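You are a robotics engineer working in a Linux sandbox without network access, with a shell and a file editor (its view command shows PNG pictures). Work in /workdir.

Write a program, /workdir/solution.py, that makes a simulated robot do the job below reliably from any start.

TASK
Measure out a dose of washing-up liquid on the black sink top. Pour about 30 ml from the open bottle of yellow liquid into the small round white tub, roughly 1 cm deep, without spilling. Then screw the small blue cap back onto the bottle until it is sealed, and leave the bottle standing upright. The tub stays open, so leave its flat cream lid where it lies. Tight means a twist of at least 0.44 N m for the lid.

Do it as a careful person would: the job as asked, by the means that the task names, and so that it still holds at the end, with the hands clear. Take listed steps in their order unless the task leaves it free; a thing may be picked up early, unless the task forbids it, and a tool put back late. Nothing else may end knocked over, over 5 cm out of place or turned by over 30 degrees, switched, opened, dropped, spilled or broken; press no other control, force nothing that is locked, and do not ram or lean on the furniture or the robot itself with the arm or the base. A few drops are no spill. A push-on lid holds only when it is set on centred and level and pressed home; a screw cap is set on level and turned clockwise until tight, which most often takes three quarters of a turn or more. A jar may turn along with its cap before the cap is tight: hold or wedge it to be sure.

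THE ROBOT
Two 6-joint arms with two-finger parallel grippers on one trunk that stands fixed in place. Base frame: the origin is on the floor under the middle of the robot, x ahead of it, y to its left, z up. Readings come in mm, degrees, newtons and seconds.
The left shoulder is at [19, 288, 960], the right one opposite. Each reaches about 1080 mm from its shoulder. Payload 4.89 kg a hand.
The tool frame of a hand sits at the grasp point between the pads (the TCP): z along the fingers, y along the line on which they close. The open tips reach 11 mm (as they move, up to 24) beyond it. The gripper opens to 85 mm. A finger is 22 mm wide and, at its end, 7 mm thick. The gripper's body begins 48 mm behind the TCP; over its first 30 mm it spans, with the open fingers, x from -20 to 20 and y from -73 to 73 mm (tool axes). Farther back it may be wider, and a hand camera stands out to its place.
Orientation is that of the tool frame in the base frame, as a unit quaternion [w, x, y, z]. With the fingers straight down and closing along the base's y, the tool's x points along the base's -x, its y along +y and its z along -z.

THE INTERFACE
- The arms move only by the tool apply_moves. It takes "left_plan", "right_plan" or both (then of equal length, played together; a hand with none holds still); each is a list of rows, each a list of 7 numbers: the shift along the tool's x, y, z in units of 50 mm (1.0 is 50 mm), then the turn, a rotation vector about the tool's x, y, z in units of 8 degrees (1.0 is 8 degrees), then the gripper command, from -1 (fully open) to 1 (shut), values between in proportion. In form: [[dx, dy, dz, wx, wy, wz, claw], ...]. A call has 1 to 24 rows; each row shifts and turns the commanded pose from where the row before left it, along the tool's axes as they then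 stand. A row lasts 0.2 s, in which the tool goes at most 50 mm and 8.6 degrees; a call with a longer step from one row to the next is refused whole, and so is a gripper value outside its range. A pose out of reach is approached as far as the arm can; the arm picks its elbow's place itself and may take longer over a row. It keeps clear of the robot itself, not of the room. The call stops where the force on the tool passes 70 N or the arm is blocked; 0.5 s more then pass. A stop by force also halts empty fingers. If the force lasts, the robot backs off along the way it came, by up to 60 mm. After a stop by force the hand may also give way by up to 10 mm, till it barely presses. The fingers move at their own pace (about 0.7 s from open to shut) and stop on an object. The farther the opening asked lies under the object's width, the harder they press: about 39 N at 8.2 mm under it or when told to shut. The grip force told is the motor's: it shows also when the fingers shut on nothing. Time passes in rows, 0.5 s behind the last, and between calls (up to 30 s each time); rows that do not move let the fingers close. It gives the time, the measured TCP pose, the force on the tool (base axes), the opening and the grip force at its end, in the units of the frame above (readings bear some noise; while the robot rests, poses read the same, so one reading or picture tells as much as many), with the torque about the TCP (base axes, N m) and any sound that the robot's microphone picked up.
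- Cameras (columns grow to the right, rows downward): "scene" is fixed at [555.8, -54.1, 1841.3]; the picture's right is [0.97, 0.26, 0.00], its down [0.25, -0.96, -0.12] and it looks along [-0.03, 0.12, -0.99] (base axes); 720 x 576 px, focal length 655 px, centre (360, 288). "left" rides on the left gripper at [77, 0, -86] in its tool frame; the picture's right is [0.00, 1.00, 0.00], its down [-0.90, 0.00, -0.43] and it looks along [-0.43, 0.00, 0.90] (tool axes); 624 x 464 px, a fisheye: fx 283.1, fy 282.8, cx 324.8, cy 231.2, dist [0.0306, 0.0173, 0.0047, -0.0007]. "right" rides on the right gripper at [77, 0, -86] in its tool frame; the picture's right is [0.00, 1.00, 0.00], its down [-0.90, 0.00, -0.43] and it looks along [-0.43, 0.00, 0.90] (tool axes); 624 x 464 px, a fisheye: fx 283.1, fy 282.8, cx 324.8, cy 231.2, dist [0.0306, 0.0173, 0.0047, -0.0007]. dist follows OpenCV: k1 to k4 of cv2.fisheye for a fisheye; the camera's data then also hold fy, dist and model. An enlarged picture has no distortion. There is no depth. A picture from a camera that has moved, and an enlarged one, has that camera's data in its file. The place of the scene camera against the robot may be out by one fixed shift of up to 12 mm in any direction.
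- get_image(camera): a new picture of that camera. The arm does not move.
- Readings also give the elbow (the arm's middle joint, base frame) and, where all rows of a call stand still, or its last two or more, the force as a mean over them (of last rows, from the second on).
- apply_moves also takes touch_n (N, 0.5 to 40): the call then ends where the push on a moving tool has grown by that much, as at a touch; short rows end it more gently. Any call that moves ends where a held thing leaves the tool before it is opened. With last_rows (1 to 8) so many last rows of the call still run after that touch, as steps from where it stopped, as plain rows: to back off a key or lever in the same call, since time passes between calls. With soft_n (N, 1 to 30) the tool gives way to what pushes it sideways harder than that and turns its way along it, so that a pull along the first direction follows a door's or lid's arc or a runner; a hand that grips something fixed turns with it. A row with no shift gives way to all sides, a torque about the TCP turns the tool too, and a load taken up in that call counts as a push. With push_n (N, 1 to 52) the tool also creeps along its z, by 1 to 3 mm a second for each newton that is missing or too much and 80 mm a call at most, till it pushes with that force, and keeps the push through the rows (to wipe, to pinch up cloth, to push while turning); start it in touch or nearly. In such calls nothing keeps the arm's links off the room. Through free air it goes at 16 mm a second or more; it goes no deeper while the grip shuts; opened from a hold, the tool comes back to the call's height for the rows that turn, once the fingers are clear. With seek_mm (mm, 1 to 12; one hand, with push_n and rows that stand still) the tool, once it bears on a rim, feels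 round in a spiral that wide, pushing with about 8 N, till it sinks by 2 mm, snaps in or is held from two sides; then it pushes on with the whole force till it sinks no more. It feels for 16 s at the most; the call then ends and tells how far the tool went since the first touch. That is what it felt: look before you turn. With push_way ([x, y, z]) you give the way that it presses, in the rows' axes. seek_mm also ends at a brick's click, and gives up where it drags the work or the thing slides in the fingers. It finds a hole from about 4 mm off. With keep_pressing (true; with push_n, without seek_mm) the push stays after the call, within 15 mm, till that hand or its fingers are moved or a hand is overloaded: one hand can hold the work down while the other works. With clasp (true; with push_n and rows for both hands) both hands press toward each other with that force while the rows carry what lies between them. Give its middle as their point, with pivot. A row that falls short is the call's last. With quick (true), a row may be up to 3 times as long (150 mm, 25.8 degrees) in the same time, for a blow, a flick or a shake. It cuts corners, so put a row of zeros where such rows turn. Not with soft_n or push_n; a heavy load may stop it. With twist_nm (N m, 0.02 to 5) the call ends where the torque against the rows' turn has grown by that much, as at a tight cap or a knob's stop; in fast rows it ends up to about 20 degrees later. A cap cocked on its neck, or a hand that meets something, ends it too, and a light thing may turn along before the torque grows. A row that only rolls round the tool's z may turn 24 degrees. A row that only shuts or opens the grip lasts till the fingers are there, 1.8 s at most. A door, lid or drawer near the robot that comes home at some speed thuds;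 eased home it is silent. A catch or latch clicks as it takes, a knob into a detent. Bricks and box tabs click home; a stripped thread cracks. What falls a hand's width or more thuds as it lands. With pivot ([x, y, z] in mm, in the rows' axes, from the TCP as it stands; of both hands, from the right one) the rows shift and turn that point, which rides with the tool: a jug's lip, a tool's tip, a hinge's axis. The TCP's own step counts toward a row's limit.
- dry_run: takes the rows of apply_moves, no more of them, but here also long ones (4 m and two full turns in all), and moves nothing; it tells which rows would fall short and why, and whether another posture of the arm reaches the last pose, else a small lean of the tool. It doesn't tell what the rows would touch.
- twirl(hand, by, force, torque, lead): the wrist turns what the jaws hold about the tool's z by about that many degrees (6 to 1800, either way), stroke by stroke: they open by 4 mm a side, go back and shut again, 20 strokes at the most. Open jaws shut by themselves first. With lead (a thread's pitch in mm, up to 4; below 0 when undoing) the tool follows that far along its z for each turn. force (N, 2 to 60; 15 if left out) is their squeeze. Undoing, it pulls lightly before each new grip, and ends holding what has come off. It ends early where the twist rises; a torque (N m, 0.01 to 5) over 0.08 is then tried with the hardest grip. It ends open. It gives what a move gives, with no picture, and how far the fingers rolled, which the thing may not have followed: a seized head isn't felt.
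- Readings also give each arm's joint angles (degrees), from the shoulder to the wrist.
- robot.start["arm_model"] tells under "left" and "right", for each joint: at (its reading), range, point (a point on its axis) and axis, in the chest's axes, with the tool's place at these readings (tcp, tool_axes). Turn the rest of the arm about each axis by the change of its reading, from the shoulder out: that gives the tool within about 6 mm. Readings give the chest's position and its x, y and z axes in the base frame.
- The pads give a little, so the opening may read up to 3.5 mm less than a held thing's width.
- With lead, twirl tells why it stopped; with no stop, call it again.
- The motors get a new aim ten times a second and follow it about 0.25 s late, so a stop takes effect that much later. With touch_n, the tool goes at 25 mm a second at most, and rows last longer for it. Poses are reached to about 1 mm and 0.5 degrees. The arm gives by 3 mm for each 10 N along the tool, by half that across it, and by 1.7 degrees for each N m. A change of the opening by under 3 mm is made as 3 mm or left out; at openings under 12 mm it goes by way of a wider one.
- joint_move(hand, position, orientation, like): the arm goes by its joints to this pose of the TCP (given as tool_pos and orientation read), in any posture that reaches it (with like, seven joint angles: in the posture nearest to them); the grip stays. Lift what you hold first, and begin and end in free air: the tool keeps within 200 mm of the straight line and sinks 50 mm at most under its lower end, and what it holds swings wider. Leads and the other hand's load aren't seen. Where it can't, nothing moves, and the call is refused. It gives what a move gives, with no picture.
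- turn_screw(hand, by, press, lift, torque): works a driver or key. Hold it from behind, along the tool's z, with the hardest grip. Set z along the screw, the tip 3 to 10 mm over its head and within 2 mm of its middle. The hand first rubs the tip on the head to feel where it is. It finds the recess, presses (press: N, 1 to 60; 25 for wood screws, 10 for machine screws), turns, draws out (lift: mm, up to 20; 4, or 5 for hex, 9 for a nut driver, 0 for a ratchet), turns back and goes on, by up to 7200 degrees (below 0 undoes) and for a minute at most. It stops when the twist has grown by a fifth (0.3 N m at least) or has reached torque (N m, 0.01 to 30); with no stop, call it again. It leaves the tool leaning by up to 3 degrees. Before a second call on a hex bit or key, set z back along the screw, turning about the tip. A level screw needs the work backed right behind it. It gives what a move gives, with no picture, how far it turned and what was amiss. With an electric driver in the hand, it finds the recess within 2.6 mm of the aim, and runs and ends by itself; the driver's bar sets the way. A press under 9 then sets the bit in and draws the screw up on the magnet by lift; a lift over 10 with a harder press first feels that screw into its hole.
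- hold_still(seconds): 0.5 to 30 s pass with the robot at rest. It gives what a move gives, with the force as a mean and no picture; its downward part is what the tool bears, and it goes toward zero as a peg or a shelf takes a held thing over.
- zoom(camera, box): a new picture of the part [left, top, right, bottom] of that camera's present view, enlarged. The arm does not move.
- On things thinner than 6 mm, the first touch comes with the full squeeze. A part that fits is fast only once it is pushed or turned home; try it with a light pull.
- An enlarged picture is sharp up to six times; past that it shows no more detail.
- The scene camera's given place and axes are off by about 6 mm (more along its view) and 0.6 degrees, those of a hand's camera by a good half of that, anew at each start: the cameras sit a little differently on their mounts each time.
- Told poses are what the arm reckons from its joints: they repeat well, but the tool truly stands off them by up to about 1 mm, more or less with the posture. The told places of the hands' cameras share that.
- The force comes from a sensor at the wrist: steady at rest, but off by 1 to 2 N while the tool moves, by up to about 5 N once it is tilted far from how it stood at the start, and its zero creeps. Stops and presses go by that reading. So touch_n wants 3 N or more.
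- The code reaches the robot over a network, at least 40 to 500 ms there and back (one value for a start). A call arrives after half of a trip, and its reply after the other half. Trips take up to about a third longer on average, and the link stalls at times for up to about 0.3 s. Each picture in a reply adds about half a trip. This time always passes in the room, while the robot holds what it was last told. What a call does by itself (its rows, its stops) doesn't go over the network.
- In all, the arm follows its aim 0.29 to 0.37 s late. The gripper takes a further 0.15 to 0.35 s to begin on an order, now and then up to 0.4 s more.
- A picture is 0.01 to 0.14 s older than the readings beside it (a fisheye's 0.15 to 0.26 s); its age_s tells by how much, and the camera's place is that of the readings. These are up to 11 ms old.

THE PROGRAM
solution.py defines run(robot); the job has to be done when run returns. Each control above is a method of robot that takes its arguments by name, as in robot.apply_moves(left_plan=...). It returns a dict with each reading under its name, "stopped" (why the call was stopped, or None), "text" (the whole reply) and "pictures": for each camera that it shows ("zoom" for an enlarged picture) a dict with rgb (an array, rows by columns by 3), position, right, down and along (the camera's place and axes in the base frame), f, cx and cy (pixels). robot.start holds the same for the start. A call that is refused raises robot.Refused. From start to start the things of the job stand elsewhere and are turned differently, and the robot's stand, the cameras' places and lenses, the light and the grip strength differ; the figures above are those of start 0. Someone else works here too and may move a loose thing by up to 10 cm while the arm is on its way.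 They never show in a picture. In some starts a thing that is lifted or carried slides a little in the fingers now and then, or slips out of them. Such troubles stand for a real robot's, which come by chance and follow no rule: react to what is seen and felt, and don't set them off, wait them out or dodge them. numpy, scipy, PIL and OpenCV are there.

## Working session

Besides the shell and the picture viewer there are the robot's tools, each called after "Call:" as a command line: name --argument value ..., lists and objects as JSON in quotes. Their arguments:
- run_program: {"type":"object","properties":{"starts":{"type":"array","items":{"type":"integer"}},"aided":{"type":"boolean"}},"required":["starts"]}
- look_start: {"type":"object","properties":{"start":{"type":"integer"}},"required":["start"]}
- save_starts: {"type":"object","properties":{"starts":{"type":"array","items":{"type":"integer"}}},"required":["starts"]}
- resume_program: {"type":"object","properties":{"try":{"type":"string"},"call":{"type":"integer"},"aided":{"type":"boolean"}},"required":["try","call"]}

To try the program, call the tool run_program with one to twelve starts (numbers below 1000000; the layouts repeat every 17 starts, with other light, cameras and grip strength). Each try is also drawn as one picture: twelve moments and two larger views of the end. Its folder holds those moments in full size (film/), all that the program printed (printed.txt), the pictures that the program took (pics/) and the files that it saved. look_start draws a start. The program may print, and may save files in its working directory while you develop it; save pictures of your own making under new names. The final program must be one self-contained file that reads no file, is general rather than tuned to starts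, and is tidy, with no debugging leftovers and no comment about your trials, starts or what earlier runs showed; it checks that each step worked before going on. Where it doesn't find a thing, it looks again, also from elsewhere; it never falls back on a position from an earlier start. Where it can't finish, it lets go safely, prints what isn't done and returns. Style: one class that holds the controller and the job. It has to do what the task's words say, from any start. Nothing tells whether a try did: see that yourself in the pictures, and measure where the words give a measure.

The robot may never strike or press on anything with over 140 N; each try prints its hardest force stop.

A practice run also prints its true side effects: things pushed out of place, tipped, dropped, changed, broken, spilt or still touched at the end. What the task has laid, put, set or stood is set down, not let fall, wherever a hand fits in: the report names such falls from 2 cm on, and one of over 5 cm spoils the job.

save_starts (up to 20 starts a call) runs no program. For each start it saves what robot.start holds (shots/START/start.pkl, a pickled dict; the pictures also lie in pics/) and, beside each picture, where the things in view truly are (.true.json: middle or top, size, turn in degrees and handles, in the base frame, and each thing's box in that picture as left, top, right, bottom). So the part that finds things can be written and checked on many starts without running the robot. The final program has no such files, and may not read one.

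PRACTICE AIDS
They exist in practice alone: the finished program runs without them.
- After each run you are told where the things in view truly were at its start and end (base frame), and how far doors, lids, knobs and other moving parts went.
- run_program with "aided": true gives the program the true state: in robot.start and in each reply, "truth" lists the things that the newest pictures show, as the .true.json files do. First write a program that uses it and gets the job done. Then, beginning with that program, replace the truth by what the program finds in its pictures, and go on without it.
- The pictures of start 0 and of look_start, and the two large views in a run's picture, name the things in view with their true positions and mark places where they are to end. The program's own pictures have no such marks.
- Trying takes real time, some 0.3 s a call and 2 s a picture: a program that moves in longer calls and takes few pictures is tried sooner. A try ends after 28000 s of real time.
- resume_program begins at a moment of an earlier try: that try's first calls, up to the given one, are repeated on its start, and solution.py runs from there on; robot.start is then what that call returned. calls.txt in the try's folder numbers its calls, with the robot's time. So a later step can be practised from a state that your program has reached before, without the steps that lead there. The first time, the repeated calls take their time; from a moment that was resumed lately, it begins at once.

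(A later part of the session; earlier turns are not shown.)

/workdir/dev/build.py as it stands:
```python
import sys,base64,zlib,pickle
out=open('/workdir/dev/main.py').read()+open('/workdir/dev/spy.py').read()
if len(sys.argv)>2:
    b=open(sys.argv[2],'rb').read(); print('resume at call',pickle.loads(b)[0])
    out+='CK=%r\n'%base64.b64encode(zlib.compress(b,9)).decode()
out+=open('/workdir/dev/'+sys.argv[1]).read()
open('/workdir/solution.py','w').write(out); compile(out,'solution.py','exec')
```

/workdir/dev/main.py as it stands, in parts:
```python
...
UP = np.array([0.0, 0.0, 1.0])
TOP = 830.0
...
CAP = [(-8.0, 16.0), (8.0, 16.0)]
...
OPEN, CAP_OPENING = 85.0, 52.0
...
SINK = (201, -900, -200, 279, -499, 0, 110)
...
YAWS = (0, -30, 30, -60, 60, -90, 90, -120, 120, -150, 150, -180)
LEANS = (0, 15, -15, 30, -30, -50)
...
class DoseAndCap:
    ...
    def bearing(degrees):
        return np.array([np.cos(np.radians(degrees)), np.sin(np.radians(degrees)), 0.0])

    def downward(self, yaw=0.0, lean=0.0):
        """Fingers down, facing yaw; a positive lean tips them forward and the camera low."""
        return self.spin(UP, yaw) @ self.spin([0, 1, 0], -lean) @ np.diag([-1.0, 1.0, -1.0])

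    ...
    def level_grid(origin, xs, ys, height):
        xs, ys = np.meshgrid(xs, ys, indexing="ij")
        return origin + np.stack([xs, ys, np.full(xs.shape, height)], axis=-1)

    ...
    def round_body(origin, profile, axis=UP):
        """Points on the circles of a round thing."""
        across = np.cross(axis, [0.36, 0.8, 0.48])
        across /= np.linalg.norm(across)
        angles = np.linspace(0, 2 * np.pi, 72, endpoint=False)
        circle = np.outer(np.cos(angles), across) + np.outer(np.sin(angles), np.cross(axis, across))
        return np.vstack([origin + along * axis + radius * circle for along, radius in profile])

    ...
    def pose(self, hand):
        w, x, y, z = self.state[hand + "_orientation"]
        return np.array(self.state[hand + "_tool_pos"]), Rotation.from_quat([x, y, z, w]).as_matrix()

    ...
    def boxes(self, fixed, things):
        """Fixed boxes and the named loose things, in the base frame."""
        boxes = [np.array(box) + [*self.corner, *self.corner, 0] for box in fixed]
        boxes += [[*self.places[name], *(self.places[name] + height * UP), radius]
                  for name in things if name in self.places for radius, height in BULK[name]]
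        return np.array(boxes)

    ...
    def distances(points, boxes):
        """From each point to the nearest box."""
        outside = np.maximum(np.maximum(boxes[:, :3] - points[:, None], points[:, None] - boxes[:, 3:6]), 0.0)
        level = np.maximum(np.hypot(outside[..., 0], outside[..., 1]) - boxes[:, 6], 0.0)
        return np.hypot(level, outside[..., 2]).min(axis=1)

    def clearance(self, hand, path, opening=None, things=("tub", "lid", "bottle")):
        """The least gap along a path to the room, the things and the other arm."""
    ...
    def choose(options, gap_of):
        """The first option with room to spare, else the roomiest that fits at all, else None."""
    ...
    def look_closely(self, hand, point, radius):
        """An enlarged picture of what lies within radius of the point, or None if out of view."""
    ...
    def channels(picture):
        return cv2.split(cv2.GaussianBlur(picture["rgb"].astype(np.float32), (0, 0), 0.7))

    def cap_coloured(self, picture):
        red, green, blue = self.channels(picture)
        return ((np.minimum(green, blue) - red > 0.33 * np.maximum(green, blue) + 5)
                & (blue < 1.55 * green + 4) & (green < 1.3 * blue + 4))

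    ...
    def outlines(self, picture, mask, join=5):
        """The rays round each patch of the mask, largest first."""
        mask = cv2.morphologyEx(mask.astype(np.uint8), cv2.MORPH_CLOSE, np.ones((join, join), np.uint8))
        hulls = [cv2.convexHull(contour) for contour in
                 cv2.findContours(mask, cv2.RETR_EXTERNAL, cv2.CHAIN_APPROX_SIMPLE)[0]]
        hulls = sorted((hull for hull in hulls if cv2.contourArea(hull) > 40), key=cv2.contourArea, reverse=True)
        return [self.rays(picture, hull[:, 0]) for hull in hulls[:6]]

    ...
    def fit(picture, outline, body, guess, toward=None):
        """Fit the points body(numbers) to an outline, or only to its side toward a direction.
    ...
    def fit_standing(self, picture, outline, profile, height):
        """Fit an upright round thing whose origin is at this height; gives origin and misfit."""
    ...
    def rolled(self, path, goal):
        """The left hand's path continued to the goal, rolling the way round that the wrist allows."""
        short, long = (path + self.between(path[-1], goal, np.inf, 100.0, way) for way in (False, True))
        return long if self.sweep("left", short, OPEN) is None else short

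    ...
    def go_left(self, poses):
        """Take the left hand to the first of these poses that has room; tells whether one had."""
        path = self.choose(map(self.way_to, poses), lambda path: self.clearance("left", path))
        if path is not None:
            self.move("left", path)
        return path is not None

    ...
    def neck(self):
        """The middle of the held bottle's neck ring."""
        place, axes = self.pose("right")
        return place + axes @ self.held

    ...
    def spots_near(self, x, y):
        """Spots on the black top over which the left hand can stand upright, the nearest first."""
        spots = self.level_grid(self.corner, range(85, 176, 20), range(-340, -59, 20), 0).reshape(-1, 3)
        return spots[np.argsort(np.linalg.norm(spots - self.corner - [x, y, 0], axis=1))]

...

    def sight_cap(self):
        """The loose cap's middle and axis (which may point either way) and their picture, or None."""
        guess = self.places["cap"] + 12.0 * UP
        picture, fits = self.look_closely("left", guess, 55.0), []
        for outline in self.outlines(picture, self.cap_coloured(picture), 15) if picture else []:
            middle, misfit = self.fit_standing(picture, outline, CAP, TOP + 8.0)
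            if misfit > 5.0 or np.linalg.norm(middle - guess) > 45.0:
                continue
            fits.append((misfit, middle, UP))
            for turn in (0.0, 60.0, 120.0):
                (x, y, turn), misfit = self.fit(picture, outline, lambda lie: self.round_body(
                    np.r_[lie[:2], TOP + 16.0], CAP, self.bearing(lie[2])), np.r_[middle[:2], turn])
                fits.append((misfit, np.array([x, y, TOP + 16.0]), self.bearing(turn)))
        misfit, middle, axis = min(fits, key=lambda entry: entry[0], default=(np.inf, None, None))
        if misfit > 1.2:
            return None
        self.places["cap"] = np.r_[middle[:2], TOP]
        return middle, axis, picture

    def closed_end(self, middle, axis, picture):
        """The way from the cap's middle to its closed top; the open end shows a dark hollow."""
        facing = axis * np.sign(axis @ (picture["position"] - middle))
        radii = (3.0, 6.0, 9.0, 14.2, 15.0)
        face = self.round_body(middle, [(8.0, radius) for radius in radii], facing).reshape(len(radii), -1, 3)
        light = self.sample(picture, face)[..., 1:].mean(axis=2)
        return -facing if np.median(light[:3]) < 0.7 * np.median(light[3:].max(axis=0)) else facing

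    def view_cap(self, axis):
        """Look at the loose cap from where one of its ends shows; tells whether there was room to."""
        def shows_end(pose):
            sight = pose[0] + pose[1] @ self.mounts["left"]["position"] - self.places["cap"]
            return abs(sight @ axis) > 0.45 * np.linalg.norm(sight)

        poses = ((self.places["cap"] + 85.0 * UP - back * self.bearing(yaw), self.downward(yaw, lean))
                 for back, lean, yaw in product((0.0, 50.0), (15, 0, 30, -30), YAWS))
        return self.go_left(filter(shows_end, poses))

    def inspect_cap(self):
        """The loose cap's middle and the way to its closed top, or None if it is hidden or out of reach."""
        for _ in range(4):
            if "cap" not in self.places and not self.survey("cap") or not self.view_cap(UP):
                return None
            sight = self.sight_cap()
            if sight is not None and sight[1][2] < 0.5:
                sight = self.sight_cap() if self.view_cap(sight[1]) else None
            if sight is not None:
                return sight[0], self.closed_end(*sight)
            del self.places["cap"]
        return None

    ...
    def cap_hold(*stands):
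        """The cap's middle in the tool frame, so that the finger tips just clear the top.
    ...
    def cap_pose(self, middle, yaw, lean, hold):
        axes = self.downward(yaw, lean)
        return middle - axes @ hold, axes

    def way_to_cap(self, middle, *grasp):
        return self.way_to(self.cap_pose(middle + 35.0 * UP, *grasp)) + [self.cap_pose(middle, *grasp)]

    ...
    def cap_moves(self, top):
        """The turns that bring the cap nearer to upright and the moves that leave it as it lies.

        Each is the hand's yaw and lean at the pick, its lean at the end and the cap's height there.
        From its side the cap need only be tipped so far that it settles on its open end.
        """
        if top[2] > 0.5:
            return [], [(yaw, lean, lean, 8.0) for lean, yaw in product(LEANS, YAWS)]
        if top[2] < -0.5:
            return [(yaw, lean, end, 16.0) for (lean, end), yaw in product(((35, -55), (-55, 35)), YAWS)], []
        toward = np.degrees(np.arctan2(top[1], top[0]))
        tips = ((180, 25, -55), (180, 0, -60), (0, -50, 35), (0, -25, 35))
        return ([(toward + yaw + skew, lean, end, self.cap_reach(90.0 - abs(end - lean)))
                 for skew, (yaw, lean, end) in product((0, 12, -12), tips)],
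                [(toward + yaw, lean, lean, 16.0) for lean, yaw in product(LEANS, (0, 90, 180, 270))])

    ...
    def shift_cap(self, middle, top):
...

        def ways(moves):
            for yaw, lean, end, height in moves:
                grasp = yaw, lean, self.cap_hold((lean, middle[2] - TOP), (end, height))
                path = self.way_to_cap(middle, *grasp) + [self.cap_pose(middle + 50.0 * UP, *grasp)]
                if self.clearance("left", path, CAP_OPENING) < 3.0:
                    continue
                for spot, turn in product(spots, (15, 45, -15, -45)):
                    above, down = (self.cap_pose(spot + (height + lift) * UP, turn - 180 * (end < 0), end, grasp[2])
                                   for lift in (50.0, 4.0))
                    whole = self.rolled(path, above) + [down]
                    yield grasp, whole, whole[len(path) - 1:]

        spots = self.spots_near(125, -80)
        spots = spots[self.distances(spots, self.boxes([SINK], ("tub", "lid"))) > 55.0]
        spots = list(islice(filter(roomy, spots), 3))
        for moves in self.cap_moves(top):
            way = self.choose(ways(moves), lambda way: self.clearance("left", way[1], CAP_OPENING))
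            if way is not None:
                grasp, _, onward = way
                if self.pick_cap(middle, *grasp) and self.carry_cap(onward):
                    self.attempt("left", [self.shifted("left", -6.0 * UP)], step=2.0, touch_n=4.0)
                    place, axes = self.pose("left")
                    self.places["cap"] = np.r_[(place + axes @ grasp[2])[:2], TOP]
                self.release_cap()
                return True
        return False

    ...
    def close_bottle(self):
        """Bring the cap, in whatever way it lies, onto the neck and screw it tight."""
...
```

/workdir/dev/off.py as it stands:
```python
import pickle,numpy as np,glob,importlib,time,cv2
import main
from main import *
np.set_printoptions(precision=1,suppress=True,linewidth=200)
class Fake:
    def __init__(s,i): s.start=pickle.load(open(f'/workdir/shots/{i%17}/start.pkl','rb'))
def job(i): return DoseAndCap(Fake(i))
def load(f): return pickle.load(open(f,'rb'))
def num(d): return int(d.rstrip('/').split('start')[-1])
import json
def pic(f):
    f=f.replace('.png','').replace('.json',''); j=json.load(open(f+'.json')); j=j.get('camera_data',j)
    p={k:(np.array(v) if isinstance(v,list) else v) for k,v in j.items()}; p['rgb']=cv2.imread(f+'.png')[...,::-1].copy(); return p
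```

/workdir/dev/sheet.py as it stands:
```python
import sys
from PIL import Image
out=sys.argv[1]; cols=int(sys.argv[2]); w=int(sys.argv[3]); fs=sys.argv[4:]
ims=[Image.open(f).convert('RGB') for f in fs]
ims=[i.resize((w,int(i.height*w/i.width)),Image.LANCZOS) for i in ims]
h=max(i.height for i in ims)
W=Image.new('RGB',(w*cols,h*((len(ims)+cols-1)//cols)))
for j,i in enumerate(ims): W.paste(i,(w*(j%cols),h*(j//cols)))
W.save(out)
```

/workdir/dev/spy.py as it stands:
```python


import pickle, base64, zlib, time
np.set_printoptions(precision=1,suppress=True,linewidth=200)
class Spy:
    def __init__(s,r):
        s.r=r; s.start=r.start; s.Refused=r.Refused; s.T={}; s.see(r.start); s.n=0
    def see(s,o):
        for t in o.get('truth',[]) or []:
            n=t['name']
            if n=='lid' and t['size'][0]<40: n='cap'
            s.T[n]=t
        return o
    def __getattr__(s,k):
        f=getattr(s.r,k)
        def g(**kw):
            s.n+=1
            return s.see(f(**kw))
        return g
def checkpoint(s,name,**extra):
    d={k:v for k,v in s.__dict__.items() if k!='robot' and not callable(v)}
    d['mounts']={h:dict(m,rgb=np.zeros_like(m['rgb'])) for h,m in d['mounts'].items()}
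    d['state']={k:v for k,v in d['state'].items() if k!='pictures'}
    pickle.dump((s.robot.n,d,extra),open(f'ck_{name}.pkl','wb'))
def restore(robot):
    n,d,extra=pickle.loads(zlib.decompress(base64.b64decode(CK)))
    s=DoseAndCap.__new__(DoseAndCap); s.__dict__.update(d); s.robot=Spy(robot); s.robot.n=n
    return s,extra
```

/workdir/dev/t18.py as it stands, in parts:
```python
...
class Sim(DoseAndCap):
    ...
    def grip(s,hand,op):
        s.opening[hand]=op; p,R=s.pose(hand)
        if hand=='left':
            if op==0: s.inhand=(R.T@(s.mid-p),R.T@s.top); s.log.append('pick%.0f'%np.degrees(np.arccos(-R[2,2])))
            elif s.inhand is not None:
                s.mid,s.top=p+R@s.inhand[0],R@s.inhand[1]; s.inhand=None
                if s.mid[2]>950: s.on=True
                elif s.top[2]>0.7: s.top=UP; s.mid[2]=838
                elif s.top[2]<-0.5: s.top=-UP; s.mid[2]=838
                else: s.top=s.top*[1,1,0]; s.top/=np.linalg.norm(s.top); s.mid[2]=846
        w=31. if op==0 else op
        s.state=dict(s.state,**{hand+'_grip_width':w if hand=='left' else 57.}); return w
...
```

```bash
cd /workdir/dev; python - <<'E'
s=open('main.py').read()
s=s.replace('''        spots = self.level_grid(self.corner, range(85, 176, 20), range(-340, -59, 20), 0).reshape(-1, 3)
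''','''        spots = self.level_grid(self.corner, range(85, 176, 20), range(y - 60, y + 61, 20), 0).reshape(-1, 3)
''')
s=s.replace('''        if top[2] > 0.5:
            return [], [(yaw, lean, lean, 8.0) for lean, yaw in product(LEANS, YAWS)]
        if top[2] < -0.5:
            return [(yaw, lean, end, 16.0) for (lean, end), yaw in product(((35, -55), (-55, 35)), YAWS)], []
''','''        if abs(top[2]) > 0.5:
            tips = ((35, -55), (-55, 35)) if top[2] < 0.0 else ()
            return ([(yaw, lean, end, 16.0) for (lean, end), yaw in product(tips, YAWS)],
                    [(yaw, lean, lean, 8.0) for lean, yaw in product(LEANS, YAWS)])
''')
a=s.index("        def ways(moves):"); b=s.index("            if way is not None:\n                grasp, _, onward")
s=s[:a]+'''        def ways(moves, spots, lift):
            for yaw, lean, end, height in moves:
                grasp = yaw, lean, self.cap_hold((lean, middle[2] - TOP), (end, height))
                path = self.way_to_cap(middle, *grasp) + [self.cap_pose(middle + lift * UP, *grasp)]
                if self.clearance("left", path, CAP_OPENING) < 3.0:
                    continue
                for spot, turn in product(spots, (15, -30, 45)):
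                    above, down = (self.cap_pose(spot + (height + gap) * UP, turn - 180 * (end < 0), end, grasp[2])
                                   for gap in (lift, 4.0))
                    whole = self.rolled(path, above) + [down]
                    yield grasp, whole, whole[len(path) - 1:]

        spots = self.spots_near(125, -80)
        spots = spots[self.distances(spots, self.boxes([SINK], ("tub", "lid"))) > 55.0]
        spots = list(islice(filter(roomy, spots), 2))
        elsewhere = [spot for spot in spots if np.linalg.norm(spot - middle) > 45.0]
        turns, moves = self.cap_moves(top)
        for options in ((turns, spots, 50.0), (moves, elsewhere, 50.0), (moves, elsewhere, 260.0)):
            way = self.choose(ways(*options), lambda way: self.clearance("left", way[1], CAP_OPENING))
'''+s[b:]
open('main.py','w').write(s)
E
sed -i 's/np.arccos(-R\[2,2\])/np.arccos(min(1,-R[2,2]))/' t18.py
export OMP_NUM_THREADS=1; timeout 550 python t18.py 0 50 | sed 's/stand\[ 165. -220.\]\/40//' | cut -c1-200
```

```text
0 ok least 0 1s  pick30
1 ok least -1 1s  pick15
2 ok least -1 1s  pick15
3 ok least -3 0s  cap [ 85. -90.] [0.8 0.7 0. ] pick0 pick0
4 FAIL there is no room to stand the bottle least 30 5s  cap [ 189. -316.] [-0.7  0.7  0. ]
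5 ok least 0 2s  cap [139.  -5.] [0. 0. 1.] pick30
6 ok least -3 2s  cap [ 105. -156.] [-0. -0. -1.] pick35 pick0 pick0
7 ok least -3 1s  cap [ 76. -49.] [-0. -0. -1.] pick35 pick0 pick0
8 ok least -3 1s  cap [ 95. -67.] [-0. -0. -1.] pick35 pick0 pick0
9 FAIL there is no room to stand the bottle least -3 7s  cap [ 262. -178.] [ 0.5 -0.9  0. ]
10 ok least -3 19s  cap [ 199. -283.] [-0. -0. -1.] stand[  85. -200.]/-0 pick50 pick55 pick0 pick0
11 ok least -3 2s  cap [148.  40.] [-0. -0. -1.] pick35 pick0 pick0
12 ok least -3 2s  cap [136.  21.] [-0. -0. -1.] pick35 pick0 pick0
13 FAIL the cap could not be screwed tight least 17 17s  cap [ 222. -361.] [0.9 0.5 0. ] stand[ 165. -220.]/-0 stand[ 165. -220.]/0 stand[ 165. -220.]/0 stand[ 165. -220.]/0 stand[ 165. -220.]/0 stand
14 FAIL the cap could not be screwed tight least 30 45s  cap [ 139. -306.] [-0. -0. -1.] stand[ 105. -160.]/0 stand[ 105. -160.]/0 stand[ 105. -160.]/0 stand[ 105. -160.]/0 stand[ 105. -160.]/0 stand[
15 ok least -3 0s  cap [ 83. -98.] [0. 0. 1.] pick0
16 ok least -3 4s  cap [ 247. -165.] [-0. -0. -1.] pick30 pick35 pick0 pick0
17 FAIL there is no room to stand the bottle least 21 2s  cap [ 111. -173.] [-0.8 -0.6  0. ]
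18 ok least -3 1s  cap [139. -88.] [-0. -0. -1.] pick35 pick0 pick0
19 ok least -3 1s  cap [141. -61.] [-0.4  0.9  0. ] pick0 pick0
20 ok least 0 2s  cap [142.  47.] [0. 0. 1.] pick30
21 ok least -3 14s  cap [ 135. -337.] [-0. -0. -1.] stand[ 105. -180.]/-0 pick0 pick55 stand[ 165. -220.]/40 pick0 pick0
22 ok least -1 5s  cap [ 224. -183.] [0. 0. 1.] stand[ 105. -260.]/40 pick15
23 ok least -3 2s  cap [ 251. -129.] [-0. -0. -1.] pick35 pick0 pick0
24 FAIL there is no room to stand the bottle least 10 4s  cap [ 162. -276.] [-0. -0. -1.]
25 ok least -1 0s  cap [ 94. -30.] [0. 0. 1.] pick15
26 FAIL there is no room to stand the bottle least 7 4s  cap [ 233. -189.] [-0. -0. -1.]
27 ok least -3 4s  cap [ 226. -162.] [-0. -0. -1.] pick30 pick35 pick0 pick0
28 ok least 0 1s  cap [106.  28.] [0. 0. 1.] pick30
29 ok least -3 1s  cap [ 96. -16.] [-0. -0. -1.] pick35 pick0 pick0
30 ok least 0 1s  cap [124. -48.] [0. 0. 1.] pick30
31 FAIL there is no room to stand the bottle least 10 6s  cap [ 140. -267.] [0. 0. 1.]
32 ok least -3 1s  cap [124. -10.] [-0. -0. -1.] pick35 pick0 pick0
33 FAIL there is no room to stand the bottle least 21 4s  cap [  95. -227.] [-0. -0. -1.]
34 FAIL the cap could not be screwed tight least 33 37s  cap [ 270. -318.] [-0. -0. -1.] stand[ 165. -220.]/-0 stand[ 165. -220.]/0 stand[ 165. -220.]/0 stand[ 165. -220.]/0 stand[ 165. -220.]/0 stand
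35 FAIL there is no room to stand the bottle least 30 1s  cap [ 222. -220.] [-0. -0. -1.]
36 ok least -3 0s  cap [ 82. -20.] [-1.  -0.1  0. ] pick25 pick0
37 ok least -3 1s  cap [ 281. -166.] [-0.4  0.9  0. ] pick25 pick0
38 FAIL there is no room to stand the bottle least 30 1s  cap [ 151. -295.] [-0. -0. -1.]
39 ok least -1 2s  cap [ 239. -135.] [0. 0. 1.] pick15
40 ok least -3 0s  cap [ 52. -50.] [0. 0. 1.] pick0
41 ok least 0 2s  cap [ 264. -120.] [0. 0. 1.] pick30
42 FAIL the cap could not be screwed tight least 12 48s  cap [ 228. -298.] [0. 0. 1.] stand[ 125. -200.]/-0 stand[ 125. -200.]/0 stand[ 125. -200.]/0 stand[ 125. -200.]/0 stand[ 125. -200.]/0 stand[ 1
43 ok least -10 6s  cap [ 215. -214.] [0. 0. 1.] stand[  85. -260.]/40 pick15
44 ok least -3 1s  cap [98.  4.] [-0. -0. -1.] pick35 pick0 pick0
45 FAIL there is no room to stand the bottle least 16 3s  cap [ 175. -331.] [-1.  -0.1  0. ]
46 ok least 1 2s  cap [ 157. -166.] [0. 0. 1.] pick30
47 ok least -1 0s  cap [ 212. -121.] [0. 0. 1.] pick15
48 ok least 0 2s  cap [  46. -230.] [0. 0. 1.] pick30
49 ok least -3 1s  cap [  72. -145.] [-0. -0. -1.] pick35 pick0 pick0
```

```bash
cd /workdir/dev; cat >> spy.py <<'E'
def brief(v):
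    if isinstance(v,dict): return 'pic'
    if isinstance(v,(tuple,list)): return '('+','.join(brief(x) for x in v)+')'
    if isinstance(v,np.ndarray): return str(v).replace('  ',' ') if v.size<5 else 'arr'
    if isinstance(v,float): return '%.1f'%v
    return str(v)
def trace(s,*names,truth=()):
    def wrap(name,f):
        def g(*a,**k):
            r=f(*a,**k); c=s.robot.T.get('cap') if name in truth else None
            print('#%d %.0fs'%(s.robot.n,s.state['t']),name,brief(a) if name in('pick_cap',) else '','->',brief(r),('T%s t%s'%(c['centre'],c['tilt']) if c else ''),flush=True); return r
        return g
    for n in names: setattr(s,n,wrap(n,getattr(s,n)))
E
cat > hook6.py <<'E'
def run(robot):
    s,x=restore(robot); robot=s.robot; T=robot.T; t0=time.time(); s.ring=None
    trace(s,'stand_bottle','sight_cap','closed_end','pick_cap','carry_cap','seat_cap','cap_height','screw','make_room','shift_cap','survey',truth=('sight_cap','cap_height'))
    ln=s.locate_neck
    def locate():
        ln(); print('ring',s.ring,'R',s.neck(),'T',T['detergent bottle']['centre'],'cam',s.camera_error['left']); checkpoint(s,'neck')
    s.locate_neck=locate
    sc=s.release_cap
    def rel():
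        print('   at release',s.pose('left')[0],s.state['left_grip_width'],s.state['stopped'],'|',s.state['text'][:300].split('\n')[0] if 'roll' in s.state['text'] or 'seek' in s.state['text'] else ''); sc()
    s.release_cap=rel
    try: s.close_bottle()
    finally: print('calls',robot.n,'real %.0f'%(time.time()-t0))
E
python build.py hook6.py ../runs/020_start14/ck_stood.pkl
```

```text
resume at call 64
```

Call:
resume_program --try "020_start14" --call 64 --aided true

```text
start 14: the program crashed; ended at 458 s after 375 calls; force stops 0; side effects: detergent is still touched; picture: runs/022_start14/film.png
truly, at the start (base frame, mm): detergent bottle middle [583.0, 44.0, 934.0], turned -155.0 degrees; food tub middle [531.0, -127.0, 844.0], turned 83.0 degrees; silicone spoon middle [550.0, 398.0, 965.0], turned -90.0 degrees; air fryer timer dial middle [748.0, 297.0, 1066.0], turned to 0.0 degrees (shut 0.0, open 270.0); silicone spoon middle [503.0, 445.0, 966.0], turned 180.0 degrees; air fryer temperature dial middle [748.0, 387.0, 1066.0], turned to 0.0 degrees (shut 0.0, open 270.0); silicone spoon middle [597.0, 445.0, 965.0], turned 0.0 degrees; silicone spoon middle [550.0, 490.0, 961.0], turned 89.0 degrees; squashed roll of baking paper middle [830.0, 390.0, 1176.0], turned -90.0 degrees; lid middle [570.0, 170.0, 838.0], turned -90.0 degrees; utensil pot middle [550.0, 445.0, 898.0], turned -90.0 degrees; white cloth middle [545.0, 599.0, 1264.0], its own corners [[448.0, 604.0, 955.0], [642.0, 595.0, 947.0], [653.0, 615.0, 1160.0], [446.0, 605.0, 1156.0]], 3% lying open; air fryer basket middle [804.0, 342.0, 922.0], slid to 0.0 (shut 0.0, open 145.0)
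truly, at the end (base frame, mm): detergent bottle middle [639.0, -44.0, 934.0], turned -148.0 degrees; food tub middle [531.0, -127.0, 844.0], turned 83.0 degrees; lid middle [770.0, -50.0, 835.0], turned -90.0 degrees; lid middle [570.0, 170.0, 838.0], turned -90.0 degrees; sponge middle [928.0, -60.0, 850.0]; plastic tray middle [928.0, -100.0, 841.0], turned -90.0 degrees; soap dispenser middle [920.0, 90.0, 898.0], turned -90.0 degrees; soap dispenser pump middle [920.0, 100.0, 988.0], slid to -0.0 (shut 0.0, open 13.0); kitchen tap lever middle [900.0, -269.0, 1029.0], turned to 0.0 degrees (shut 0.0, open 90.0); air fryer timer dial middle [748.0, 297.0, 1066.0], turned to 0.0 degrees (shut 0.0, open 270.0); air fryer basket middle [804.0, 342.0, 922.0], slid to 0.0 (shut 0.0, open 145.0); flat sieve middle [983.0, -10.0, 1403.0], turned -90.0 degrees; air fryer temperature dial middle [748.0, 387.0, 1066.0], turned to 0.0 degrees (shut 0.0, open 270.0); silicone spoon middle [550.0, 398.0, 965.0], turned -90.0 degrees
truly, parts that move: air fryer timer dial turns from 0 (shut) to 270 (open) degrees: 0 at the start, 0 to 0 on the way, 0 at the end; air fryer temperature dial turns from 0 (shut) to 270 (open) degrees: 0 at the start, 0 to 0 on the way, 0 at the end; air fryer basket slides from 0 (shut) to 145 (open) mm: 0 at the start, 0 to 0 on the way, 0 at the end; kitchen tap lever turns from 0 (shut) to 90 (open) degrees: 0 at the start, 0 to 0 on the way, 0 at the end; soap dispenser pump slides from 0 (shut) to 13 (open) mm: -0 at the start, -0 to -0 on the way, -0 at the end
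 at release [562.1 172.2 893.3] 52.5 None | 
#335 359s cap_height  -> None T[570.0, 170.0, 838.0] t0
#338 363s sight_cap  -> None T[570.0, 170.0, 838.0] t0
#341 366s survey  -> True 
#345 370s sight_cap  -> ([568.3 168.7 838. ],[0. 0. 1.],pic) T[570.0, 170.0, 838.0] t0
#345 370s closed_end  -> [0. 0. 1.] 
#356 377s sight_cap  -> ([555.9 178. 846. ],[-0. 1. 0.],pic) T[570.0, 170.0, 838.0] t0
#356 377s pick_cap ([568.3 168.7 838. ],-30,30,[ 4.  0. 21.2]) -> False 
   at release [562.7 171.6 892.8] 52.5 None | 
#361 384s cap_height  -> None T[570.0, 170.0, 838.0] t0
#364 388s sight_cap  -> None T[570.0, 170.0, 838.0] t0
#367 391s survey  -> True 
#371 395s sight_cap  -> ([568.4 168.5 838. ],[0. 0. 1.],pic) T[570.0, 170.0, 838.0] t0
#371 395s closed_end  -> [0. 0. 1.] 
#382 402s sight_cap  -> ([555.6 177.7 846. ],[-0. 1. 0.],pic) T[570.0, 170.0, 838.0] t0
#382 402s pick_cap ([568.4 168.5 838. ],-30,30,[ 4.  0. 21.2]) -> False 
   at release [561.7 172.1 893.7] 52.5 None | 
#387 408s cap_height  -> None T[570.0, 170.0, 838.0] t0
#390 412s sight_cap  -> None T[570.0, 170.0, 838.0] t0
#393 416s survey  -> True 
#397 420s sight_cap  -> ([568.2 168.7 838. ],[0. 0. 1.],pic) T[570.0, 170.0, 838.0] t0
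#397 420s closed_end  -> [0. 0. 1.] 
#408 427s sight_cap  -> ([556. 178.2 846. ],[-0. 1. 0.],pic) T[570.0, 170.0, 838.0] t0
#408 427s pick_cap ([568.2 168.7 838. ],-30,30,[ 4.  0. 21.2]) -> False 
   at release [562.3 172.2 893.3] 52.5 None | 
#413 433s cap_height  -> None T[570.0, 170.0, 838.0] t0
#416 437s sight_cap  -> None T[570.0, 170.0, 838.0] t0
#419 441s survey  -> True 
#423 445s sight_cap  -> ([568.2 168.3 838. ],[0. 0. 1.],pic) T[570.0, 170.0, 838.0] t0
#423 445s closed_end  -> [0. 0. 1.] 
#434 452s sight_cap  -> ([556. 178.3 846. ],[-0. 1. 0.],pic) T[570.0, 170.0, 838.0] t0
#434 452s pick_cap ([568.2 168.3 838. ],-30,30,[ 4.  0. 21.2]) -> False 
   at release [562.2 172.  894. ] 52.5 None | 
#439 458s cap_height  -> None T[570.0, 170.0, 838.0] t0
calls 439 real 872
Traceback (most recent call last):
  File "solution.py", line 1136, in run
    try: s.close_bottle()
         ~~~~~~~~~~~~~~^^
  File "solution.py", line 1082, in close_bottle
    raise RuntimeError("the cap could not be screwed tight")
RuntimeError: the cap could not be screwed tight
```

```bash
cd /workdir/dev; head -22 ../runs/022_start14/printed.txt | cut -c1-170; ls ../runs/022_start14/pics | head -60 | grep png | tr '\n' ' '
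```

```text
#75 109s stand_bottle  -> None 
ring [ 640.8  -43.1 1021. ] R [ 642.8  -41.3 1021. ] T [640.0, -43.0, 934.0] cam [ 0.4  1.9 -0.1]
#85 123s sight_cap  -> ([568.4 168.7 838. ],[0. 0. 1.],pic) T[570.0, 170.0, 838.0] t0
#85 123s closed_end  -> [0. 0. 1.] 
#96 130s sight_cap  -> ([555.9 178.1 846. ],[-0. 1. 0.],pic) T[570.0, 170.0, 838.0] t0
#96 130s pick_cap ([568.4 168.7 838. ],-30,30,[ 4.  0. 21.2]) -> False 
   at release [563.6 172.8 893.7] 52.5 None | 
#101 136s cap_height  -> None T[570.0, 170.0, 838.0] t0
#104 140s sight_cap  -> None T[570.0, 170.0, 838.0] t0
#107 144s survey  -> True 
#111 148s sight_cap  -> ([568.2 168.5 838. ],[0. 0. 1.],pic) T[570.0, 170.0, 838.0] t0
#111 148s closed_end  -> [0. 0. 1.] 
#122 154s sight_cap  -> ([555.6 177.8 846. ],[-0. 1. 0.],pic) T[570.0, 170.0, 838.0] t0
#122 154s pick_cap ([568.2 168.5 838. ],-30,30,[ 4.  0. 21.2]) -> False 
   at release [562.5 172.  893.9] 52.5 None | 
#127 161s cap_height  -> None T[570.0, 170.0, 838.0] t0
#130 165s sight_cap  -> None T[570.0, 170.0, 838.0] t0
#133 168s survey  -> True 
#137 172s sight_cap  -> ([568.1 168.5 838. ],[0. 0. 1.],pic) T[570.0, 170.0, 838.0] t0
#137 172s closed_end  -> [0. 0. 1.] 
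#148 179s sight_cap  -> ([555.7 177.9 846. ],[-0. 1. 0.],pic) T[570.0, 170.0, 838.0] t0
#148 179s pick_cap ([568.1 168.5 838. ],-30,30,[ 4.  0. 21.2]) -> False 
079_zoom.png 082_zoom.png 084_zoom.png 088_zoom.png 091_zoom.png 095_zoom.png 098_zoom.png 103_zoom.png 115_zoom.png 120_zoom.png 124_zoom.png 127_left.png 132_zoom.png 143_zoom.png 149_zoom.png 153_zoom.png 156_left.png 160_zoom.png 172_zoom.png 178_zoom.png 181_zoom.png 184_left.png 189_zoom.png 200_zoom.png 206_zoom.png 209_zoom.png 212_left.png 217_zoom.png 228_zoom.png 234_zoom.png 
```

```bash
cd /workdir/dev; P=../runs/022_start14/pics; python sheet.py ../pics/a.png 3 400 $P/095_zoom.png $P/098_zoom.png $P/103_zoom.png $P/115_zoom.png $P/120_zoom.png $P/124_zoom.png
```

```text
(no output)
```

View /workdir/pics/a.png

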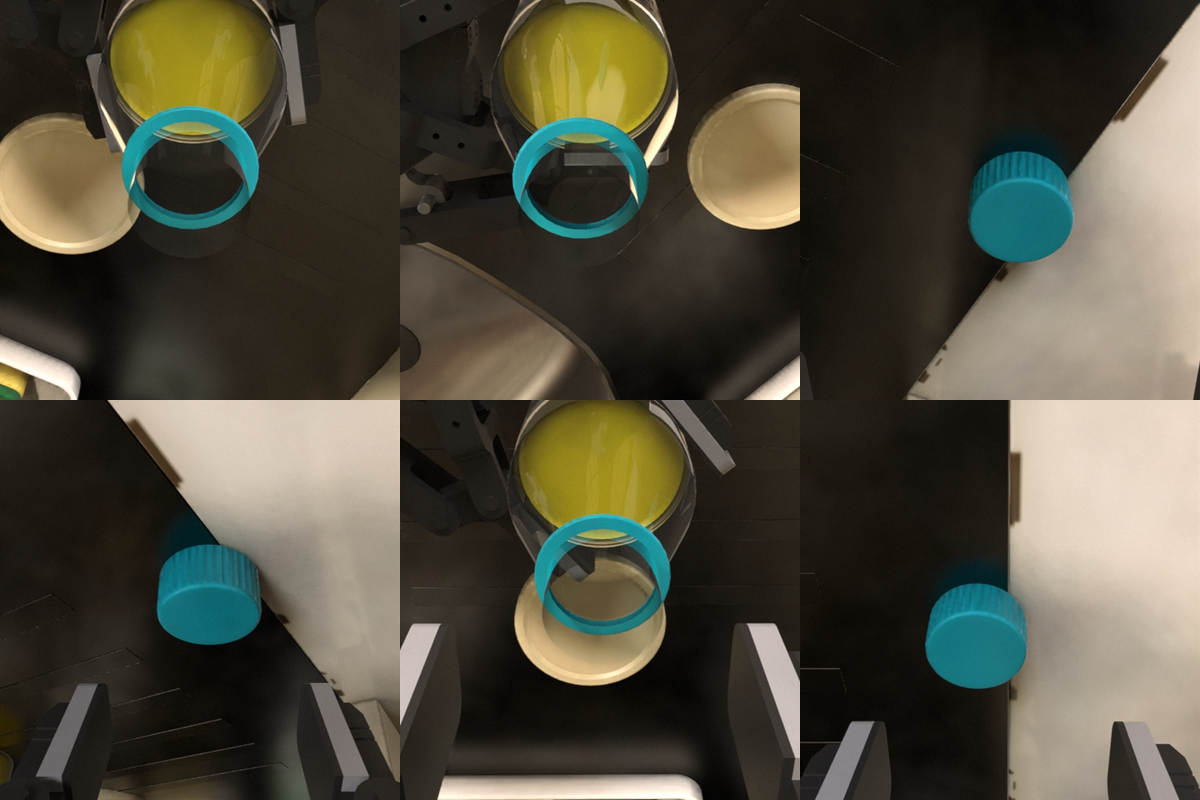

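```bash
cd /workdir/dev; cat > t19.py <<'E'
from off import *
s=job(14); P='../runs/022_start14/pics/'
tiles=[]
for n in ('103','115','124','095','120'):
    p=pic(P+n+'_zoom'); p['position']=p['position']+0
    m=s.cap_coloured(p); r,g,b=s.channels(p); L=np.maximum(g,b); med=np.median(L[m])
    print(n,med,np.percentile(L[m],[1,5,10,25,75,95]))
    im=p['rgb'].copy(); im[m&(L<0.5*med)]=(255,0,0); im[m&(L>=0.5*med)&(L<0.65*med)]=(255,255,0); tiles.append(im)
    if n in('095','120'): continue
    for mm in (m,m&(L>0.5*med)):
        o=s.outlines(p,mm,15)[0]; mid,mis=s.fit_standing(p,o,CAP,838.); out=[(round(mis,2),mid)]
        for turn in (0,60,120):
            x,mi=s.fit(p,o,lambda lie:s.round_body(np.r_[lie[:2],846],CAP,s.bearing(lie[2])),np.r_[mid[:2],turn]); out.append((round(mi,2),x))
        print('  ',out)
cv2.imwrite('../pics/a.png',cv2.resize(np.hstack(tiles[:4]),None,fx=.5,fy=.5)[...,::-1])
E
python t19.py
```

```text
103 118.877754 [ 25.2  30.   32.9 109.  121.1 137.4]
   [(np.float64(1.03), array([569.7, 167.2, 838. ])), (np.float64(1.52), array([564.7, 163.9,  36. ])), (np.float64(1.55), array([564.6, 164.1,  59. ])), (np.float64(1.49), array([564.6, 163. ,  98.8]))]
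   [(np.float64(0.55), array([571.9, 168.6, 838. ])), (np.float64(1.16), array([566.1, 164.9,  27.2])), (np.float64(1.15), array([566.4, 164.6,  41.9])), (np.float64(1.17), array([566.5, 164.6,  47.5]))]
115 113.96431 [ 27.4  32.4  34.2 105.  120.5 134.6]
   [(np.float64(1.88), array([566.7, 169.4, 838. ])), (np.float64(1.56), array([553.9, 176. ,  34.4])), (np.float64(1.12), array([555.4, 176.2,  92.2])), (np.float64(1.12), array([555.4, 176.2,  92.2]))]
   [(np.float64(0.55), array([570. , 167.9, 838. ])), (np.float64(1.86), array([560.9, 172.2,  24.8])), (np.float64(1.81), array([561.9, 173.8,  93.2])), (np.float64(1.81), array([561.9, 173.8,  93.2]))]
124 127.37862 [ 29.   34.   36.3 122.8 129.6 143.8]
   [(np.float64(1.33), array([567.7, 168. , 838. ])), (np.float64(1.48), array([561.1, 168.7,  -6.5])), (np.float64(1.81), array([559.7, 167.8,  57.6])), (np.float64(1.64), array([559.9, 169.2, 118.4]))]
   [(np.float64(0.5), array([570.9, 167.9, 838. ])), (np.float64(1.16), array([563.6, 167.9,  10.5])), (np.float64(1.17), array([563.6, 168.1,  16.7])), (np.float64(1.19), array([563.6, 169.1, 153.3]))]
095 147.95775 [ 59.5  86.6  99.1 115.8 160.5 175.2]
120 142.7298 [ 65.2  89.   97.7 114.4 155.2 174. ]
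```

View /workdir/pics/a.png

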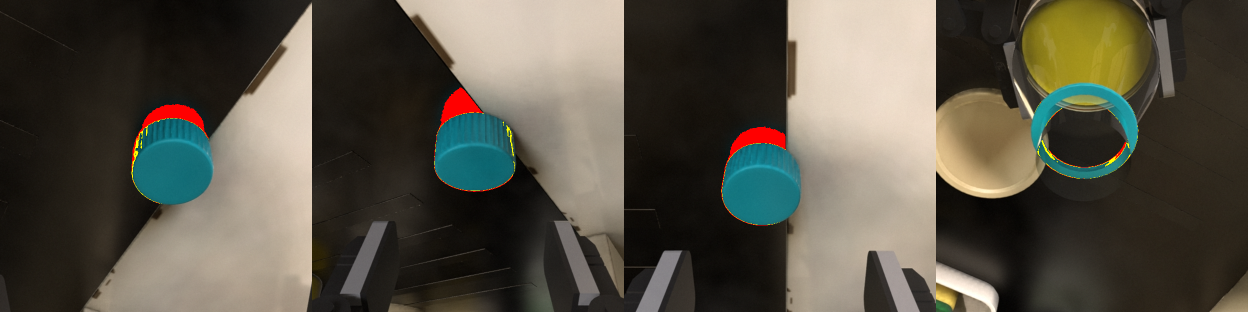

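```bash
cd /workdir/dev; python - <<'E'
s=open('main.py').read()
a=s.index("    def sight_cap"); b=s.index("    def closed_end")
s=s[:a]+'''    def sight_cap(self, flat=(True, False)):
        """The loose cap's middle and axis (which may point either way) and their picture, or None.

        The cap is tried flat on one of its ends, or on its side, or both.
        """
        picture = self.look_closely("left", self.places["cap"] + 12.0 * UP, 55.0)
        mask = np.zeros(1, bool) if picture is None else self.cap_coloured(picture)
        if not mask.any():
            return None
        # The glossy top mirrors the cap, though dimly.
        light, fits = self.channels(picture)[1], []
        for outline in self.outlines(picture, mask & (light > 0.4 * np.median(light[mask])), 15):
            middle, misfit = self.fit_standing(picture, outline, CAP, TOP + 8.0)
            if misfit > 5.0 or np.linalg.norm(middle - self.places["cap"]) > 50.0:
                continue
            if True in flat:
                fits.append((misfit, middle, UP))
            for turn in (0.0, 60.0, 120.0) if False in flat else ():
                (x, y, turn), misfit = self.fit(picture, outline, lambda lie: self.round_body(
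                    np.r_[lie[:2], TOP + 16.0], CAP, self.bearing(lie[2])), np.r_[middle[:2], turn])
                fits.append((misfit, np.array([x, y, TOP + 16.0]), self.bearing(turn)))
        misfit, middle, axis = min(fits, key=lambda entry: entry[0], default=(np.inf, None, None))
        if misfit > 1.6:
            return None
        self.places["cap"] = np.r_[middle[:2], TOP]
        return middle, axis, picture

'''+s[b:]
s=s.replace('''    def view_cap(self, axis):
        """Look at the loose cap from where one of its ends shows; tells whether there was room to."""
        def shows_end(pose):
            sight = pose[0] + pose[1] @ self.mounts["left"]["position"] - self.places["cap"]
            return abs(sight @ axis) > 0.45 * np.linalg.norm(sight)

        poses = ((self.places["cap"] + 85.0 * UP - back * self.bearing(yaw), self.downward(yaw, lean))
                 for back, lean, yaw in product((0.0, 50.0), (15, 0, 30, -30), YAWS))
        return self.go_left(filter(shows_end, poses))
''','''    def view_cap(self, axis, angle):
        """Look at the loose cap from within an angle of an axis; tells whether there was room to."""
        def near_axis(pose):
            sight = pose[0] + pose[1] @ self.mounts["left"]["position"] - self.places["cap"]
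            return abs(sight @ axis) > np.cos(np.radians(angle)) * np.linalg.norm(sight)

        poses = ((self.places["cap"] + 90.0 * UP + ahead * self.bearing(yaw), self.downward(yaw, lean))
                 for lean, ahead, yaw in product((0, 15, -15, 30, -30), (25.0, -30.0), YAWS))
        return self.go_left(filter(near_axis, poses))
''')
s=s.replace('''not self.view_cap(UP):''','''not self.view_cap(UP, 27.0):''')
s=s.replace('''sight = self.sight_cap() if self.view_cap(sight[1]) else None''','''sight = self.sight_cap([False]) if self.view_cap(sight[1], 62.0) else None''')
s=s.replace('''        sight = self.sight_cap()
        if sight is None or np.linalg.norm((sight[0] - middle)[:2]) > 15.0:''','''        sight = self.sight_cap([middle[2] < TOP + 12.0])
        if sight is None or np.linalg.norm((sight[0] - middle)[:2]) > 15.0:''')
open('main.py','w').write(s)
h=open('hook6.py').read()
h=h.replace("    try: s.close_bottle()","""    ic=s.inspect_cap; cnt=[0]
    def insp():
        cnt[0]+=1
        if cnt[0]>LIMIT: raise RuntimeError('limit')
        return ic()
    s.inspect_cap=insp
    try: s.close_bottle()""").replace("def run(robot):","LIMIT=2\ndef run(robot):")
open('hook6.py','w').write(h)
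E
python build.py hook6.py ../runs/020_start14/ck_stood.pkl
```

```text
resume at call 64
```

Call:
resume_program --try "020_start14" --call 64 --aided true

```text
start 14: the program crashed; ended at 429 s after 148 calls; force stops 0; side effects: detergent is still touched; picture: runs/023_start14/film.png
truly, at the start (base frame, mm): detergent bottle middle [583.0, 44.0, 934.0], turned -155.0 degrees; food tub middle [531.0, -127.0, 844.0], turned 83.0 degrees; silicone spoon middle [550.0, 398.0, 965.0], turned -90.0 degrees; air fryer timer dial middle [748.0, 297.0, 1066.0], turned to 0.0 degrees (shut 0.0, open 270.0); silicone spoon middle [503.0, 445.0, 966.0], turned 180.0 degrees; air fryer temperature dial middle [748.0, 387.0, 1066.0], turned to 0.0 degrees (shut 0.0, open 270.0); silicone spoon middle [597.0, 445.0, 965.0], turned 0.0 degrees; silicone spoon middle [550.0, 490.0, 961.0], turned 89.0 degrees; squashed roll of baking paper middle [830.0, 390.0, 1176.0], turned -90.0 degrees; lid middle [570.0, 170.0, 838.0], turned -90.0 degrees; utensil pot middle [550.0, 445.0, 898.0], turned -90.0 degrees; white cloth middle [545.0, 599.0, 1264.0], its own corners [[448.0, 604.0, 955.0], [642.0, 595.0, 947.0], [653.0, 615.0, 1160.0], [446.0, 605.0, 1156.0]], 3% lying open; air fryer basket middle [804.0, 342.0, 922.0], slid to 0.0 (shut 0.0, open 145.0)
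truly, at the end (base frame, mm): detergent bottle middle [639.0, -45.0, 934.0], turned -150.0 degrees; food tub middle [531.0, -127.0, 844.0], turned 83.0 degrees; lid middle [639.0, -45.0, 1034.0], turned -3.0 degrees; lid middle [770.0, -50.0, 835.0], turned -90.0 degrees; sponge middle [928.0, -60.0, 850.0]; plastic tray middle [928.0, -100.0, 841.0], turned -90.0 degrees; soap dispenser middle [920.0, 90.0, 898.0], turned -90.0 degrees; soap dispenser pump middle [920.0, 100.0, 988.0], slid to -0.0 (shut 0.0, open 13.0); air fryer timer dial middle [748.0, 297.0, 1066.0], turned to 0.0 degrees (shut 0.0, open 270.0); air fryer basket middle [804.0, 342.0, 922.0], slid to 0.0 (shut 0.0, open 145.0); air fryer temperature dial middle [748.0, 387.0, 1066.0], turned to 0.0 degrees (shut 0.0, open 270.0); flat sieve middle [983.0, -10.0, 1403.0], turned -90.0 degrees; silicone spoon middle [550.0, 398.0, 965.0], turned -90.0 degrees
truly, parts that move: air fryer timer dial turns from 0 (shut) to 270 (open) degrees: 0 at the start, 0 to 0 on the way, 0 at the end; air fryer temperature dial turns from 0 (shut) to 270 (open) degrees: 0 at the start, 0 to 0 on the way, 0 at the end; air fryer basket slides from 0 (shut) to 145 (open) mm: 0 at the start, 0 to 0 on the way, 0 at the end; soap dispenser pump slides from 0 (shut) to 13 (open) mm: -0 at the start, -0 to -0 on the way, -0 at the end; kitchen tap lever turns from 0 (shut) to 90 (open) degrees: 0 at the start, 0 to 0 on the way, 0 at the end
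rque asked for | t: 230.7
#129 234s screw  -> True 
#132 235s cap_height  -> 9.2 T[639.0, -45.0, 1034.0] t0
   at release [ 640.7  -44.5 1055.1] 47.3 the twist at the wrist rose to the torque asked for | t: 250.3
#137 253s screw  -> True 
#140 254s cap_height  -> 9.6 T[639.0, -45.0, 1033.0] t0
   at release [ 641.2  -44.2 1054.4] 47.3 the twist at the wrist rose to the torque asked for | t: 270.0
#145 273s screw  -> True 
#148 274s cap_height  -> 8.7 T[639.0, -45.0, 1034.0] t0
   at release [ 639.9  -44.4 1055.2] 47.3 the twist at the wrist rose to the torque asked for | t: 289.3
#153 292s screw  -> True 
#156 293s cap_height  -> 9.2 T[639.0, -45.0, 1034.0] t0
   at release [ 641.3  -44.5 1053.9] 47.3 the twist at the wrist rose to the torque asked for | t: 308.9
#161 312s screw  -> True 
#164 313s cap_height  -> 8.8 T[639.0, -45.0, 1034.0] t0
   at release [ 640.5  -44.4 1054.2] 47.3 the twist at the wrist rose to the torque asked for | t: 327.9
#169 331s screw  -> True 
#172 332s cap_height  -> 8.9 T[639.0, -45.0, 1033.0] t0
   at release [ 639.8  -44.4 1054.8] 47.3 the twist at the wrist rose to the torque asked for | t: 347.7
#177 351s screw  -> True 
#180 352s cap_height  -> 9.4 T[639.0, -45.0, 1033.0] t0
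   at release [ 640.5  -44.7 1054.3] 47.3 the twist at the wrist rose to the torque asked for | t: 367.0
#185 370s screw  -> True 
#188 371s cap_height  -> 9.0 T[639.0, -45.0, 1034.0] t0
   at release [ 641.3  -44.5 1054.4] 47.3 the twist at the wrist rose to the torque asked for | t: 386.6
#193 389s screw  -> True 
#196 390s cap_height  -> 9.0 T[639.0, -45.0, 1034.0] t0
   at release [ 641.   -44.6 1054.8] 47.3 the twist at the wrist rose to the torque asked for | t: 405.3
#201 408s screw  -> True 
#204 409s cap_height  -> 9.3 T[639.0, -45.0, 1034.0] t0
   at release [ 640.9  -44.5 1054.8] 47.3 the twist at the wrist rose to the torque asked for | t: 424.7
#209 428s screw  -> True 
#212 429s cap_height  -> 9.3 T[639.0, -45.0, 1034.0] t0
calls 212 real 813
Traceback (most recent call last):
  File "solution.py", line 1151, in run
    try: s.close_bottle()
         ~~~~~~~~~~~~~~^^
  File "solution.py", line 1090, in close_bottle
    raise RuntimeError("the cap could not be screwed tight")
RuntimeError: the cap could not be screwed tight
```

```bash
cd /workdir/dev; head -24 ../runs/023_start14/printed.txt | cut -c1-190; ls ../runs/023_start14/pics | head -40 | grep png | tr '\n' ' '; P=../runs/023_start14/pics; python sheet.py ../pics/a.png 4 312 $(ls $P/*.png | sed -n 6,17p)
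```

```text
#75 109s stand_bottle  -> None 
ring [ 640.5  -43.3 1021. ] R [ 642.8  -42.  1021. ] T [640.0, -44.0, 934.0] cam [ 0.4  2.2 -0.1]
#84 122s sight_cap  -> ([570.6 170. 838. ],[0. 0. 1.],pic) T[570.0, 170.0, 838.0] t0
#84 122s closed_end  -> [0. 0. 1.] 
#95 128s sight_cap  -> ([570.8 169.9 838. ],[0. 0. 1.],pic) T[570.0, 170.0, 838.0] t0
#97 131s pick_cap ([570.6 170. 838. ],-30,30,[ 4.  0. 21.2]) -> True 
#99 139s carry_cap  -> True 
#101 141s carry_cap  -> True 
#103 154s seat_cap  -> None 
   at release [ 634.   -41.1 1057.8] 31.7 stopped in row 2 (left hand): it sank and bears again, or is held from two sides; the commanded pose is now the measured one | 
#108 160s cap_height  -> 13.6 T[640.0, -44.0, 1037.0] t0
   at release [ 640.2  -44.4 1051.2] 47.6 the twist at the wrist rose to the torque asked for | t: 190.6
#113 194s screw  -> True 
#116 196s cap_height  -> 9.6 T[639.0, -45.0, 1034.0] t0
   at release [ 640.9  -44.2 1054.5] 47.3 the twist at the wrist rose to the torque asked for | t: 211.3
#121 214s screw  -> True 
#124 215s cap_height  -> 9.2 T[639.0, -45.0, 1034.0] t0
   at release [ 641.7  -44.3 1054.6] 47.3 the twist at the wrist rose to the torque asked for | t: 230.7
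#129 234s screw  -> True 
#132 235s cap_height  -> 9.2 T[639.0, -45.0, 1034.0] t0
   at release [ 640.7  -44.5 1055.1] 47.3 the twist at the wrist rose to the torque asked for | t: 250.3
#137 253s screw  -> True 
#140 254s cap_height  -> 9.6 T[639.0, -45.0, 1033.0] t0
   at release [ 641.2  -44.2 1054.4] 47.3 the twist at the wrist rose to the torque asked for | t: 270.0
080_zoom.png 083_zoom.png 085_zoom.png 089_zoom.png 092_zoom.png 096_zoom.png 099_zoom.png 103_zoom.png 114_zoom.png 121_zoom.png 130_zoom.png 140_zoom.png 149_zoom.png 158_zoom.png 167_zoom.png 176_zoom.png 185_zoom.png 194_zoom.png 203_zoom.png 212_zoom.png 
```

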